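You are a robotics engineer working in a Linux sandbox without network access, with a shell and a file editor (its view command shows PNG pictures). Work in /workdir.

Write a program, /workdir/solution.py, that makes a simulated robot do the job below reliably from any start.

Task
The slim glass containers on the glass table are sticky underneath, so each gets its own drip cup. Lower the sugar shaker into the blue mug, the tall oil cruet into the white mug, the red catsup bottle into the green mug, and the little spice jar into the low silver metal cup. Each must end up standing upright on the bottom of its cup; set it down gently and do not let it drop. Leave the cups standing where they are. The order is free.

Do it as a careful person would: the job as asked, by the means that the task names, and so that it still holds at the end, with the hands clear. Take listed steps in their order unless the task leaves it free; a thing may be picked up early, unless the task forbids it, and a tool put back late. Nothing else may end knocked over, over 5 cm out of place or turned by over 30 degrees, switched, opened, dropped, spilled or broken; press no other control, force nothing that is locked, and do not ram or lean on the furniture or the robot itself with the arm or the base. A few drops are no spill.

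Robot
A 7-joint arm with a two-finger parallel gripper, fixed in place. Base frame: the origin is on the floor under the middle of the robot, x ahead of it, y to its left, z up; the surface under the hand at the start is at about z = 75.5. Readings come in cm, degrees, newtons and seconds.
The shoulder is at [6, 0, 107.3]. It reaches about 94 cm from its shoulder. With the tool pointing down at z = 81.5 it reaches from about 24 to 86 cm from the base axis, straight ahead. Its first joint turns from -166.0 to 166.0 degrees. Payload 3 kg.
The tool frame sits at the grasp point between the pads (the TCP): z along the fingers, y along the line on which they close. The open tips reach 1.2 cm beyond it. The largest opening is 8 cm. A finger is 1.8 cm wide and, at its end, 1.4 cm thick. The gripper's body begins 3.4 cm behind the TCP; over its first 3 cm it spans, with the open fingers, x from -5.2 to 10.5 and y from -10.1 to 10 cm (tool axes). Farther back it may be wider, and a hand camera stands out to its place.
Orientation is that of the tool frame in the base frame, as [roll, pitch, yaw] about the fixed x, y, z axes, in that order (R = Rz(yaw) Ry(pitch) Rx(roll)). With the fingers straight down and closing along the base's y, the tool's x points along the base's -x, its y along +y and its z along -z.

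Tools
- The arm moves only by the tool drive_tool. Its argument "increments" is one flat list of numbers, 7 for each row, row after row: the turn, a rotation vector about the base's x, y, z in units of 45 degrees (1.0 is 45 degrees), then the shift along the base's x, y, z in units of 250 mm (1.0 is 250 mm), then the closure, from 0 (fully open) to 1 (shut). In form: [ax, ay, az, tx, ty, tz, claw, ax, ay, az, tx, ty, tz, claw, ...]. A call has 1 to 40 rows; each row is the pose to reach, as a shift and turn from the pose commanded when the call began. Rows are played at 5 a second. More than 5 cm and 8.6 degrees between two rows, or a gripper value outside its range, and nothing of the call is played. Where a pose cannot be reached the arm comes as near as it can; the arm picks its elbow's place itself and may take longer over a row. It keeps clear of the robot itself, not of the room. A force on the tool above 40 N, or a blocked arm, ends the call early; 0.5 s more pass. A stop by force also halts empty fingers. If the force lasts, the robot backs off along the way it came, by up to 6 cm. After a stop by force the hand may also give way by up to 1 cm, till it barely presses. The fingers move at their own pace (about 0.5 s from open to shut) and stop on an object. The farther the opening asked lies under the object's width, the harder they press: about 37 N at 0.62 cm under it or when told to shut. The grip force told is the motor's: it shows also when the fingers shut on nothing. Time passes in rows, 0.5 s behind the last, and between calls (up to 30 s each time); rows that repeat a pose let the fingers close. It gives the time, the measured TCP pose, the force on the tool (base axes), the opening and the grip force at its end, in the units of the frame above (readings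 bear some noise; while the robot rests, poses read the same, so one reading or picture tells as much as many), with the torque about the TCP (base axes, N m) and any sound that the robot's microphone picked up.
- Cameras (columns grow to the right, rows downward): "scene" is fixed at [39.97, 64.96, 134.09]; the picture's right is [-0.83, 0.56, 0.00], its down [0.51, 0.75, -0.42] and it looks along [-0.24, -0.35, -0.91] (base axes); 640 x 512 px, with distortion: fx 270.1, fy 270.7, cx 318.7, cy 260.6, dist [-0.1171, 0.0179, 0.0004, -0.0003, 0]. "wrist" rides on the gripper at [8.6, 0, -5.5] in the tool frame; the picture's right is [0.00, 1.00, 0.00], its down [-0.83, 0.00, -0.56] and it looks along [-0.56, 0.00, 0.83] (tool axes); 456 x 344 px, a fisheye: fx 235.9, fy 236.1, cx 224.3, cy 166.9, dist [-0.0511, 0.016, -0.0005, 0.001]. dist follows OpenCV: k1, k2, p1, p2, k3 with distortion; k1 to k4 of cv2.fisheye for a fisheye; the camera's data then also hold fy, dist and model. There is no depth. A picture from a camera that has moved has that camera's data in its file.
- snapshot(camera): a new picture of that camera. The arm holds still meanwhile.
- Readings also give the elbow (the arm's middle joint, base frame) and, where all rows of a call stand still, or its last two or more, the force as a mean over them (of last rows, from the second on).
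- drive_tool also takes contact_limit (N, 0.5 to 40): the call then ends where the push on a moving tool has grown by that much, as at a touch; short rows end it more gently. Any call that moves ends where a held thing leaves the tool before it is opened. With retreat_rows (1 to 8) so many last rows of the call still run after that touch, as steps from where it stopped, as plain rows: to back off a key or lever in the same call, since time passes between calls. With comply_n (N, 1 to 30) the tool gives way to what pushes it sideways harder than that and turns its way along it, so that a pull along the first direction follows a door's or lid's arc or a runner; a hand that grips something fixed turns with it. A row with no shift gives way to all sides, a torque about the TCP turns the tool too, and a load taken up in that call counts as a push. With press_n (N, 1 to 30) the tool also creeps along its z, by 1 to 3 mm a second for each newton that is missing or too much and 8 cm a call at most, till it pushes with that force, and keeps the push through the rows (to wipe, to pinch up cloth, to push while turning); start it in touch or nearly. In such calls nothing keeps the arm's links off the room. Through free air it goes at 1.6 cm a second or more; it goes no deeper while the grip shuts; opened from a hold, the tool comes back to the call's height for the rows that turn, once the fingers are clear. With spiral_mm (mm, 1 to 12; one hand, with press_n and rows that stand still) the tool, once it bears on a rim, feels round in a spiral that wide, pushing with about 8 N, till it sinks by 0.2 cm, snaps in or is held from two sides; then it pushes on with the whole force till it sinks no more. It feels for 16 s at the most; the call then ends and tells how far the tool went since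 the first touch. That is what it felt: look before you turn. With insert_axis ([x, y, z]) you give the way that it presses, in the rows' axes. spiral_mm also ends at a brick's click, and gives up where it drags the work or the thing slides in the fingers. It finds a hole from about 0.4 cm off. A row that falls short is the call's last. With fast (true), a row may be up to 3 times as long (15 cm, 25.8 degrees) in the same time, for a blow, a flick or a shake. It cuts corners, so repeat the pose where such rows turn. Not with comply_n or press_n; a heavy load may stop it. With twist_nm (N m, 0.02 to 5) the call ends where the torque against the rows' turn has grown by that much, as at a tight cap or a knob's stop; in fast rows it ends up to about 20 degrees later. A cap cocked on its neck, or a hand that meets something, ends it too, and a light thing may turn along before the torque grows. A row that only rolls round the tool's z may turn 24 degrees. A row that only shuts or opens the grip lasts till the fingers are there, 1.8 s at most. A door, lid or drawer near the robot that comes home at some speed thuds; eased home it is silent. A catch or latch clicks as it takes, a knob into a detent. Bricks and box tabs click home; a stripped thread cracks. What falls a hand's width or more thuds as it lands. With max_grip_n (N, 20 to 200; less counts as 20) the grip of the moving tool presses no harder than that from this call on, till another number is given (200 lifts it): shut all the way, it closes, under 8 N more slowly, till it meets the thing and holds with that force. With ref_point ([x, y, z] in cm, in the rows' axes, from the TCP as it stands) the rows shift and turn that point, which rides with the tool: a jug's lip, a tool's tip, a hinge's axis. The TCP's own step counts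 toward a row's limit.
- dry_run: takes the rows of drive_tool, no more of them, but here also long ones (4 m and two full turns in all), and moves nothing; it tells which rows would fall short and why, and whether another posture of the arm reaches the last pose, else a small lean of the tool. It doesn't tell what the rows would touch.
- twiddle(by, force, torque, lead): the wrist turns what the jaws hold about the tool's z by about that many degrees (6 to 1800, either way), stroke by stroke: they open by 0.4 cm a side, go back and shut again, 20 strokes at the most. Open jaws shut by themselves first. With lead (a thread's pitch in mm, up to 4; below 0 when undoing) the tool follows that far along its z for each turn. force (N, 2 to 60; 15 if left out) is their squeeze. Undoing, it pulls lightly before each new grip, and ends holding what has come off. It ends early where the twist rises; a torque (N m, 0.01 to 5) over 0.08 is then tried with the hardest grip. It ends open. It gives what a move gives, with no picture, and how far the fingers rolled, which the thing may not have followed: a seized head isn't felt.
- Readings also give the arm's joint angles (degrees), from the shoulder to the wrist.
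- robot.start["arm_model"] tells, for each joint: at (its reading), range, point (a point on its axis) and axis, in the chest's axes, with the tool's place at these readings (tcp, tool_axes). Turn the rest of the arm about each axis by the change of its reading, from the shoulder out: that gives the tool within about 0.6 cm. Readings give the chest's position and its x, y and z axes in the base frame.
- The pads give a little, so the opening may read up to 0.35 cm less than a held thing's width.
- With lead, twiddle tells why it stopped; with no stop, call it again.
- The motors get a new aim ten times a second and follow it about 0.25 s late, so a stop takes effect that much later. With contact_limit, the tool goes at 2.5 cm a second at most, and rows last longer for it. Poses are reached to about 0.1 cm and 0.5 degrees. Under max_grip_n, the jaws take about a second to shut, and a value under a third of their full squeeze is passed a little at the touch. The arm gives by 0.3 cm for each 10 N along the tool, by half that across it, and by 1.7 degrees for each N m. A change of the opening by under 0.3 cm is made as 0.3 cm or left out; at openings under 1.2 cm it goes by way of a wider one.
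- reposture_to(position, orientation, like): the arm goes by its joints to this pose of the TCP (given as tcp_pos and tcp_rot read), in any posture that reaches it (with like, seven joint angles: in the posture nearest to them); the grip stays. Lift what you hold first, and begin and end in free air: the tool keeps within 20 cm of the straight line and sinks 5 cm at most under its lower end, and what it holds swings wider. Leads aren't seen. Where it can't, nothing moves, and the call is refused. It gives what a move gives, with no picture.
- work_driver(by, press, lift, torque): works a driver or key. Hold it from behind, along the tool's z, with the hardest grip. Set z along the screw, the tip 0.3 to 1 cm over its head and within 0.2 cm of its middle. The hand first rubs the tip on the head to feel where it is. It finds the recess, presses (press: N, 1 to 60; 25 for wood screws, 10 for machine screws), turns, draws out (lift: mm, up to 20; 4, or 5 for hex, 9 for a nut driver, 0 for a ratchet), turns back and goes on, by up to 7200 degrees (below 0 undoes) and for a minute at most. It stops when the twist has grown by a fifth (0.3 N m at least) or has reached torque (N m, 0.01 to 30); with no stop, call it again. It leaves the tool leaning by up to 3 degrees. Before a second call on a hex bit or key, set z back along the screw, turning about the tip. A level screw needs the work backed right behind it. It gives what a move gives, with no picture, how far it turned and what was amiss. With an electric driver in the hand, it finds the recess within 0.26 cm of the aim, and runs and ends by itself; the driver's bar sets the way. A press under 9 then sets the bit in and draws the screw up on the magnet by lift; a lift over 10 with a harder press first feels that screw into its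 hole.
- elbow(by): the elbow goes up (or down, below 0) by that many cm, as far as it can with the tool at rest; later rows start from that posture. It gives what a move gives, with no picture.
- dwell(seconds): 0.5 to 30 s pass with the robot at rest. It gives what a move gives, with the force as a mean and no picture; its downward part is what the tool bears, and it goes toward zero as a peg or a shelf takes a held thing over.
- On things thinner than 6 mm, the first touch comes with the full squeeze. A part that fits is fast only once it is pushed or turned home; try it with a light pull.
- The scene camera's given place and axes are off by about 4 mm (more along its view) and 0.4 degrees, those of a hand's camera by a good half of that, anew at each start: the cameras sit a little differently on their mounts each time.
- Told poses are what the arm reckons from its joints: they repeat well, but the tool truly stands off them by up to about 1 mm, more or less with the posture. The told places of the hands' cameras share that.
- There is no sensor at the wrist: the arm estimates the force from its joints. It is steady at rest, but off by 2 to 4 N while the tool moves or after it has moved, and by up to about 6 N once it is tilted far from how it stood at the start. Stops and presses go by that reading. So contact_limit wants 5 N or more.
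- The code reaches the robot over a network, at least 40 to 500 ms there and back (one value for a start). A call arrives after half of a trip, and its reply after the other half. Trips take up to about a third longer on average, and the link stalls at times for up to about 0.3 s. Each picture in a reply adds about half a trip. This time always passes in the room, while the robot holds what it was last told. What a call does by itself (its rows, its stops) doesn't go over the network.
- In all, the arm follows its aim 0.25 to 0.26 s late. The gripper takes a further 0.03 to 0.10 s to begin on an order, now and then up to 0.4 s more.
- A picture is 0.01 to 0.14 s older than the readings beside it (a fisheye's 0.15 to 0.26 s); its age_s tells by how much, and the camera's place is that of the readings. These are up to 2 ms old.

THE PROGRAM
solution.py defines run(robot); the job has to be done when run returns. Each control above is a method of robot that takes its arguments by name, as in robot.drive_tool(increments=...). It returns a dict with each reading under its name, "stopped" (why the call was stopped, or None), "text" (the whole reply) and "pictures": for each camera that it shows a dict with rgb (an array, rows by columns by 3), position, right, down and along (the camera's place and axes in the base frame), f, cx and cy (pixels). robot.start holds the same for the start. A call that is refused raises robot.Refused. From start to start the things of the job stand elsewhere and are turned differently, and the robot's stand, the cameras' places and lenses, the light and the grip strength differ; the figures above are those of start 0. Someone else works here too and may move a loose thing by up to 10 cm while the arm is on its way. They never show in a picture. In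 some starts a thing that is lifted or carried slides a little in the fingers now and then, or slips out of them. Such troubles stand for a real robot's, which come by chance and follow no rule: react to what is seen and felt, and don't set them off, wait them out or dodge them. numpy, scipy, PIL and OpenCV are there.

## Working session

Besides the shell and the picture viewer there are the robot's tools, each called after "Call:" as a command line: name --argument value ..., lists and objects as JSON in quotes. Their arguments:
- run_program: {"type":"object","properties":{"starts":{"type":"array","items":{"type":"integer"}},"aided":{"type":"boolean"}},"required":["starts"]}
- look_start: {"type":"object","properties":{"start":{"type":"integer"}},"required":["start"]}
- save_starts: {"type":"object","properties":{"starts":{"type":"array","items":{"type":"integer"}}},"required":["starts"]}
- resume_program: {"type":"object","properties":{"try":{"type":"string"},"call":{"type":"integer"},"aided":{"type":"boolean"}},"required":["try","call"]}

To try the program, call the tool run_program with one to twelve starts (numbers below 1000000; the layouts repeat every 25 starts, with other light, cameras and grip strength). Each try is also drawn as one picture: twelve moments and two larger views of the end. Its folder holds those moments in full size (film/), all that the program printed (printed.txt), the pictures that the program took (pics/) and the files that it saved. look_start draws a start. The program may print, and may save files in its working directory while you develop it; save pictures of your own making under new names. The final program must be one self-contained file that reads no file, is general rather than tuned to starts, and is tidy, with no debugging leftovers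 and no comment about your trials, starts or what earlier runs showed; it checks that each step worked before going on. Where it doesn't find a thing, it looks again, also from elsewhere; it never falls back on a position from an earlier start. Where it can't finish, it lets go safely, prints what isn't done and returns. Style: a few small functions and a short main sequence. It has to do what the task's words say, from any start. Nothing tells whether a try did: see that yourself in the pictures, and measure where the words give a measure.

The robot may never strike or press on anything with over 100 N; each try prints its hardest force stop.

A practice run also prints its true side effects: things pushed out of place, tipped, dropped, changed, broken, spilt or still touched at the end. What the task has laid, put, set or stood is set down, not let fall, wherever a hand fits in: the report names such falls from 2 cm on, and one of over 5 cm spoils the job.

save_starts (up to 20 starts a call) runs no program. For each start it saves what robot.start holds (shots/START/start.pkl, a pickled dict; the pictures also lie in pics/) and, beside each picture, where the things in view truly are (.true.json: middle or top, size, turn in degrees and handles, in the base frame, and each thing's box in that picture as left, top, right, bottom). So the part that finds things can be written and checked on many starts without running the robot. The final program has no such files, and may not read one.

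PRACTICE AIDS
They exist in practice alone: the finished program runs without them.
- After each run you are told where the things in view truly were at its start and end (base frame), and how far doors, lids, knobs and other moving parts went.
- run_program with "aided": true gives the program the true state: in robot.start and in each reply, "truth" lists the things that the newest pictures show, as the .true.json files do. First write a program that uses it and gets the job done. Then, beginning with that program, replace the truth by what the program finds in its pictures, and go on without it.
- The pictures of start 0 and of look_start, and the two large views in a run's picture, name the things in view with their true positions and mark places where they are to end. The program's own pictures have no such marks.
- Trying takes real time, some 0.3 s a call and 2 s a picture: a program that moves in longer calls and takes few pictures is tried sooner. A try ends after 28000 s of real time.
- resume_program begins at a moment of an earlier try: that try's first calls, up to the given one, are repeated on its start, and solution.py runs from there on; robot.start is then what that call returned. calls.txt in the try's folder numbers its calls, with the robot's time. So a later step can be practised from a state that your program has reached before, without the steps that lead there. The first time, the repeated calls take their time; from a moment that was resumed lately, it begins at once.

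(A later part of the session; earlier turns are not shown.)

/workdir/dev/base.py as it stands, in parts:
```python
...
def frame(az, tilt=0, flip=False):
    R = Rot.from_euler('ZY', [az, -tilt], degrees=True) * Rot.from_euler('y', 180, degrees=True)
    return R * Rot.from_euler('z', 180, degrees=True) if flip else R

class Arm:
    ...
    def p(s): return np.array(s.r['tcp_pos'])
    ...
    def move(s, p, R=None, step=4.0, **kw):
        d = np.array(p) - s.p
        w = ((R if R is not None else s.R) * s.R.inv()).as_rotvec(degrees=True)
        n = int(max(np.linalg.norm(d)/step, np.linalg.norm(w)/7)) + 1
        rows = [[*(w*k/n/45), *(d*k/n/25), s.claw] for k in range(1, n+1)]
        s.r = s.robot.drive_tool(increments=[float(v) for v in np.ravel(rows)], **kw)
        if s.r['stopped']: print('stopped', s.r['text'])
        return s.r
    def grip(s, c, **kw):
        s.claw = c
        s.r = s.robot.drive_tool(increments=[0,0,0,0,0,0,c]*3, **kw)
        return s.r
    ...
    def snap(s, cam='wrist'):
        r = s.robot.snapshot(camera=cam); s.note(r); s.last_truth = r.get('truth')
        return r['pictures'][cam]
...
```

View /workdir/dev/o.png

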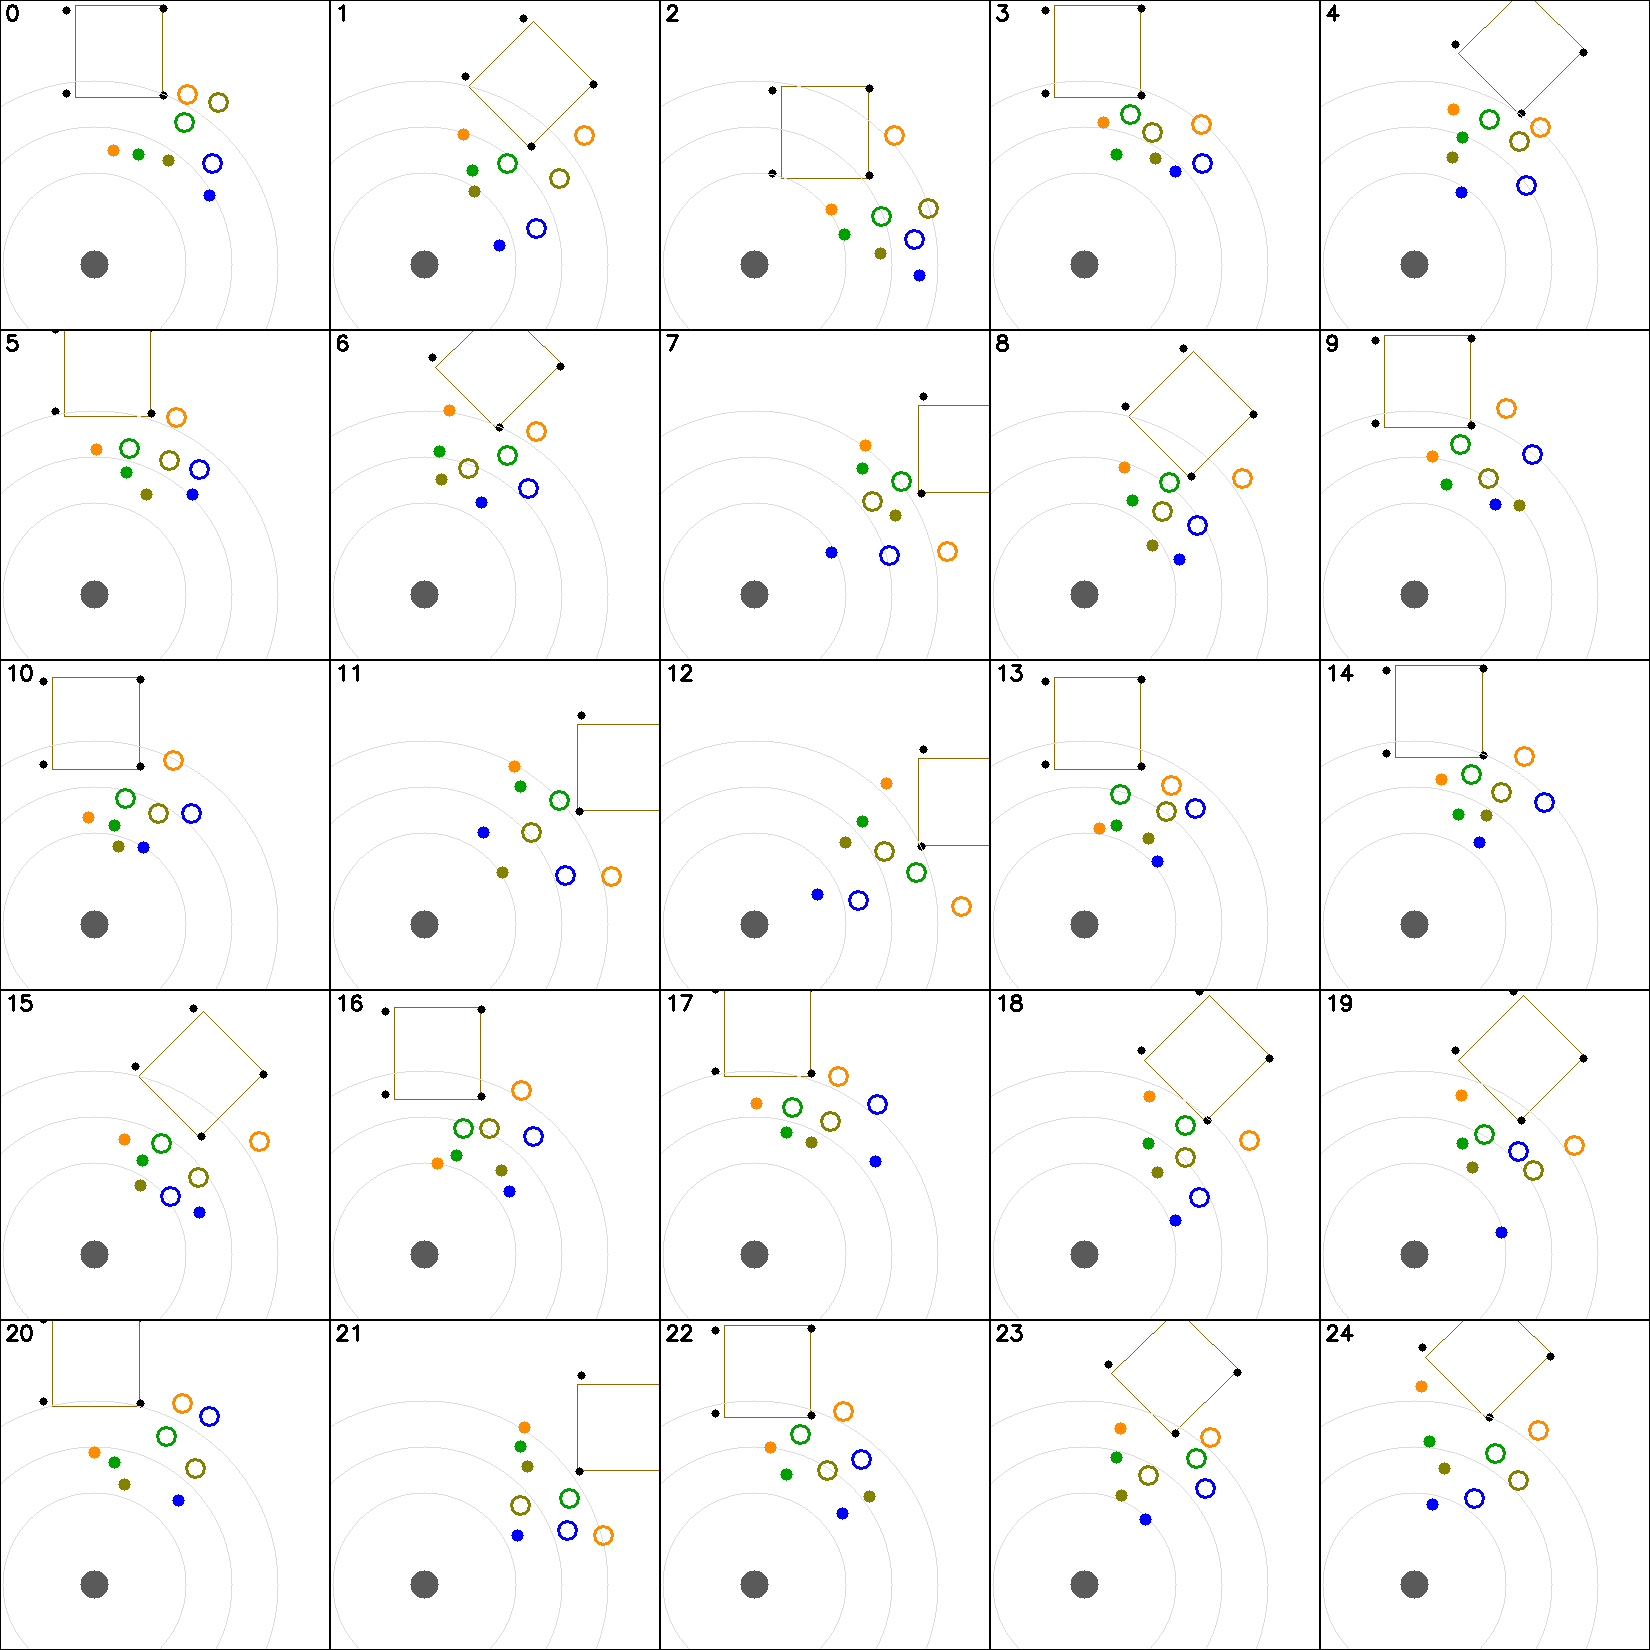

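```bash
cd /workdir; cat dev/base.py > solution.py; cat >> solution.py <<'E'
def show(a, names):
    for t in a.last_truth:
        if any(n in t['name'] for n in names): print('   ', t)
def run(robot):
    a = Arm(robot); T = {t['name']: t for t in robot.start['truth']}
    a.move(a.p + [0, 0, 118 - a.p[2]])
    for name, h, names in (('oil cruet', 25.4, ['cruet']), ('sugar shaker', 13.6, ['shaker'])):
        c = np.array(T[name]['centre'][:2]); az = np.degrees(np.arctan2(c[1], c[0]-6))
        R = frame(az - (0 if 'cruet' in name else 45))
        a.move([*c, 118], R); a.snap(); show(a, names)
        c = np.array([t for t in a.last_truth if t['name']==name][0]['centre'][:2])
        a.move([*c, 75.5+h+6], R); a.move([*c, 75.5+h], R, step=1.5, contact_limit=8)
        r = a.grip(1, max_grip_n=30); print(r['text'])
        r = a.move([*c, 75.5+h+3], R, step=0.5); print(r['text'])
        print(robot.dwell(seconds=1)['text'])
        a.snap(); show(a, names); a.snap('scene'); show(a, names)
        r = a.move([*c, 75.5+h-0.1], R, step=0.5, contact_limit=6); print(r['text'])
        a.grip(0); a.move([*c, 118], R)
E
```

```text
(no output)
```

Call:
run_program --starts '[16]' --aided true

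```text
start 16: the program ran to its end; ended at 36 s after 25 calls; force stops 0; side effects: none; picture: runs/011_start16/film.png
truly, at the start (base frame, cm): sugar shaker middle [43.2, 27.6, 82.2], turned 149.0 degrees; spice jar middle [11.9, 39.6, 80.5], turned -173.0 degrees; grounds cup top [48.1, 71.2, 75.9], turned -49.0 degrees; oil cruet middle [39.6, 36.5, 86.5], turned -66.0 degrees; mug top [34.4, 54.9, 76.1], turned 9.0 degrees; catsup bottle middle [20.0, 43.0, 86.1], turned 180.0 degrees; mug top [23.0, 54.7, 76.1], turned -153.0 degrees; cruet stopper middle [39.6, 36.5, 100.8], turned -66.0 degrees; shaker cap middle [43.2, 27.6, 88.5], turned 149.0 degrees
truly, at the end (base frame, cm): sugar shaker middle [43.3, 27.7, 82.2], turned 148.0 degrees; spice jar middle [11.9, 39.6, 80.5], turned -173.0 degrees; grounds cup top [48.1, 71.2, 75.9], turned -49.0 degrees; oil cruet middle [39.6, 36.5, 86.5], turned -66.0 degrees; mug top [34.4, 54.9, 76.1], turned 9.0 degrees; catsup bottle middle [20.0, 43.0, 86.1], turned 180.0 degrees; mug top [23.0, 54.7, 76.1], turned -153.0 degrees; cruet stopper middle [39.6, 36.5, 100.9], turned -66.0 degrees; shaker cap middle [43.3, 27.7, 88.5], turned 148.0 degrees
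1, 0.0, 107.3]
chest axes: [[1.0, 0.0, 0.0], [0.0, 1.0, 0.0], [0.0, 0.0, 1.0]]
t: 28.3
tcp_pos: [43.23, 27.62, 92.15]
tcp_rot: [-179.7, 0.0, 171.7]
ft_force: [1.2, -0.7, -3.3]
torque: [0.19, 0.06, 0.0]
opening: 4.87
finger_force: 29.5
joint angles: [44.4, 0.0, -7.8, 143.7, -0.4, 36.6, 45.3]
elbow: [12.6, 4.91, 138.89]
joints allow a turn about the tool's z of: [70.0, -250.0]
chest position: [0.01, 0.0, 107.3]
chest axes: [[1.0, 0.0, 0.0], [0.0, 1.0, 0.0], [0.0, 0.0, 1.0]]
t: 29.8
tcp_pos: [43.24, 27.62, 92.15]
tcp_rot: [-179.7, 0.0, 171.7]
ft_force: [1.1, -0.7, -3.5]
mean force: [1.08, -0.68, -3.43]
torque: [0.17, 0.05, -0.02]
opening: 4.87
finger_force: 29.3
joint angles: [44.4, 0.0, -7.8, 143.7, -0.4, 36.5, 45.2]
elbow: [12.6, 4.91, 138.89]
chest position: [0.01, 0.0, 107.3]
chest axes: [[1.0, 0.0, 0.0], [0.0, 1.0, 0.0], [0.0, 0.0, 1.0]]
    {'name': 'sugar shaker', 'centre': [43.3, 27.6, 85.3], 'size': [5.8, 5.8, 13.5], 'yaw': 149.0, 'tilt': 1, 'foot_top_z': [78.6, 92.1]}
    {'name': 'shaker cap', 'centre': [43.3, 27.6, 91.6], 'size': [5.0, 4.9, 1.6], 'yaw': 149.0, 'tilt': 1, 'foot_top_z': [90.8, 92.5]}
    {'name': 'sugar shaker', 'centre': [43.3, 27.6, 85.3], 'size': [5.8, 5.8, 13.5], 'yaw': 149.0, 'tilt': 1, 'foot_top_z': [78.6, 92.1]}
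    {'name': 'shaker cap', 'centre': [43.3, 27.6, 91.6], 'size': [5.0, 4.9, 1.6], 'yaw': 149.0, 'tilt': 1, 'foot_top_z': [90.8, 92.5]}
stopped t: 32.3
tcp_pos: [43.24, 27.68, 89.07]
tcp_rot: [179.9, -0.1, 171.2]
ft_force: [0.7, -0.5, -1.0]
torque: [0.03, 0.01, 0.09]
opening: 4.87
finger_force: 28.3
joint angles: [44.1, 4.2, -7.4, 144.4, 1.4, 31.5, 44.3]
elbow: [14.19, 6.51, 138.2]
joints allow a turn about the tool's z of: [70.0, -250.0]
chest position: [0.01, 0.0, 107.3]
chest axes: [[1.0, 0.0, 0.0], [0.0, 1.0, 0.0], [0.0, 0.0, 1.0]]
stopped in row 7: the force on the tool changed by as much as was asked; the commanded pose now lies on the row's line, as far along as the tool got
t: 32.3
tcp_pos: [43.24, 27.68, 89.07]
tcp_rot: [179.9, -0.1, 171.2]
ft_force: [0.7, -0.5, -1.0]
torque: [0.03, 0.01, 0.09]
opening: 4.87
finger_force: 28.3
joint angles: [44.1, 4.2, -7.4, 144.4, 1.4, 31.5, 44.3]
elbow: [14.19, 6.51, 138.2]
joints allow a turn about the tool's z of: [70.0, -250.0]
chest position: [0.01, 0.0, 107.3]
chest axes: [[1.0, 0.0, 0.0], [0.0, 1.0, 0.0], [0.0, 0.0, 1.0]]
stopped in row 7: the force on the tool changed by as much as was asked; the commanded pose now lies on the row's line, as far along as the tool got
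```

```bash
cd /workdir; grep -E "name|opening|ft_force|tcp_pos|mean" runs/011_start16/printed.txt | head -40
```

```text
    {'name': 'oil cruet', 'centre': [39.6, 36.5, 86.5], 'size': [5.6, 5.3, 22.0], 'yaw': -66.0, 'tilt': 0, 'foot_top_z': [75.5, 97.5]}
    {'name': 'cruet stopper', 'centre': [39.6, 36.5, 100.8], 'size': [3.0, 3.0, 6.5], 'yaw': -66.0, 'tilt': 0, 'foot_top_z': [97.5, 104.0]}
tcp_pos: [39.64, 36.59, 100.9]
ft_force: [1.2, -0.8, 3.5]
mean force: [1.04, -0.8, 3.4]
opening: 2.9
tcp_pos: [39.63, 36.49, 103.93]
ft_force: [0.4, -0.9, -1.8]
opening: 2.9
tcp_pos: [39.62, 36.49, 103.91]
ft_force: [0.4, -1.0, -1.9]
mean force: [0.54, -0.88, -1.96]
opening: 2.9
    {'name': 'oil cruet', 'centre': [39.6, 36.5, 86.5], 'size': [5.6, 5.3, 22.0], 'yaw': -66.0, 'tilt': 0, 'foot_top_z': [75.5, 97.5]}
    {'name': 'cruet stopper', 'centre': [39.6, 36.4, 103.8], 'size': [3.0, 3.0, 6.5], 'yaw': -66.0, 'tilt': 0, 'foot_top_z': [100.5, 107.0]}
    {'name': 'oil cruet', 'centre': [39.6, 36.5, 86.5], 'size': [5.6, 5.3, 22.0], 'yaw': -66.0, 'tilt': 0, 'foot_top_z': [75.5, 97.5]}
    {'name': 'cruet stopper', 'centre': [39.6, 36.4, 103.8], 'size': [3.0, 3.0, 6.5], 'yaw': -66.0, 'tilt': 0, 'foot_top_z': [100.5, 107.0]}
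tcp_pos: [39.64, 36.55, 101.04]
ft_force: [-0.5, 0.0, 2.4]
opening: 2.9
tcp_pos: [39.64, 36.55, 101.04]
ft_force: [-0.5, 0.0, 2.4]
opening: 2.9
    {'name': 'sugar shaker', 'centre': [43.2, 27.6, 82.2], 'size': [5.8, 5.8, 13.5], 'yaw': 149.0, 'tilt': 0, 'foot_top_z': [75.5, 89.0]}
    {'name': 'shaker cap', 'centre': [43.2, 27.6, 88.5], 'size': [5.0, 4.9, 1.6], 'yaw': 149.0, 'tilt': 0, 'foot_top_z': [87.7, 89.3]}
tcp_pos: [43.11, 27.56, 89.04]
ft_force: [-0.3, -0.5, 1.4]
mean force: [-0.05, -0.28, 1.43]
opening: 4.87
tcp_pos: [43.23, 27.62, 92.15]
ft_force: [1.2, -0.7, -3.3]
opening: 4.87
tcp_pos: [43.24, 27.62, 92.15]
ft_force: [1.1, -0.7, -3.5]
mean force: [1.08, -0.68, -3.43]
opening: 4.87
    {'name': 'sugar shaker', 'centre': [43.3, 27.6, 85.3], 'size': [5.8, 5.8, 13.5], 'yaw': 149.0, 'tilt': 1, 'foot_top_z': [78.6, 92.1]}
    {'name': 'shaker cap', 'centre': [43.3, 27.6, 91.6], 'size': [5.0, 4.9, 1.6], 'yaw': 149.0, 'tilt': 1, 'foot_top_z': [90.8, 92.5]}
    {'name': 'sugar shaker', 'centre': [43.3, 27.6, 85.3], 'size': [5.8, 5.8, 13.5], 'yaw': 149.0, 'tilt': 1, 'foot_top_z': [78.6, 92.1]}
    {'name': 'shaker cap', 'centre': [43.3, 27.6, 91.6], 'size': [5.0, 4.9, 1.6], 'yaw': 149.0, 'tilt': 1, 'foot_top_z': [90.8, 92.5]}
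```

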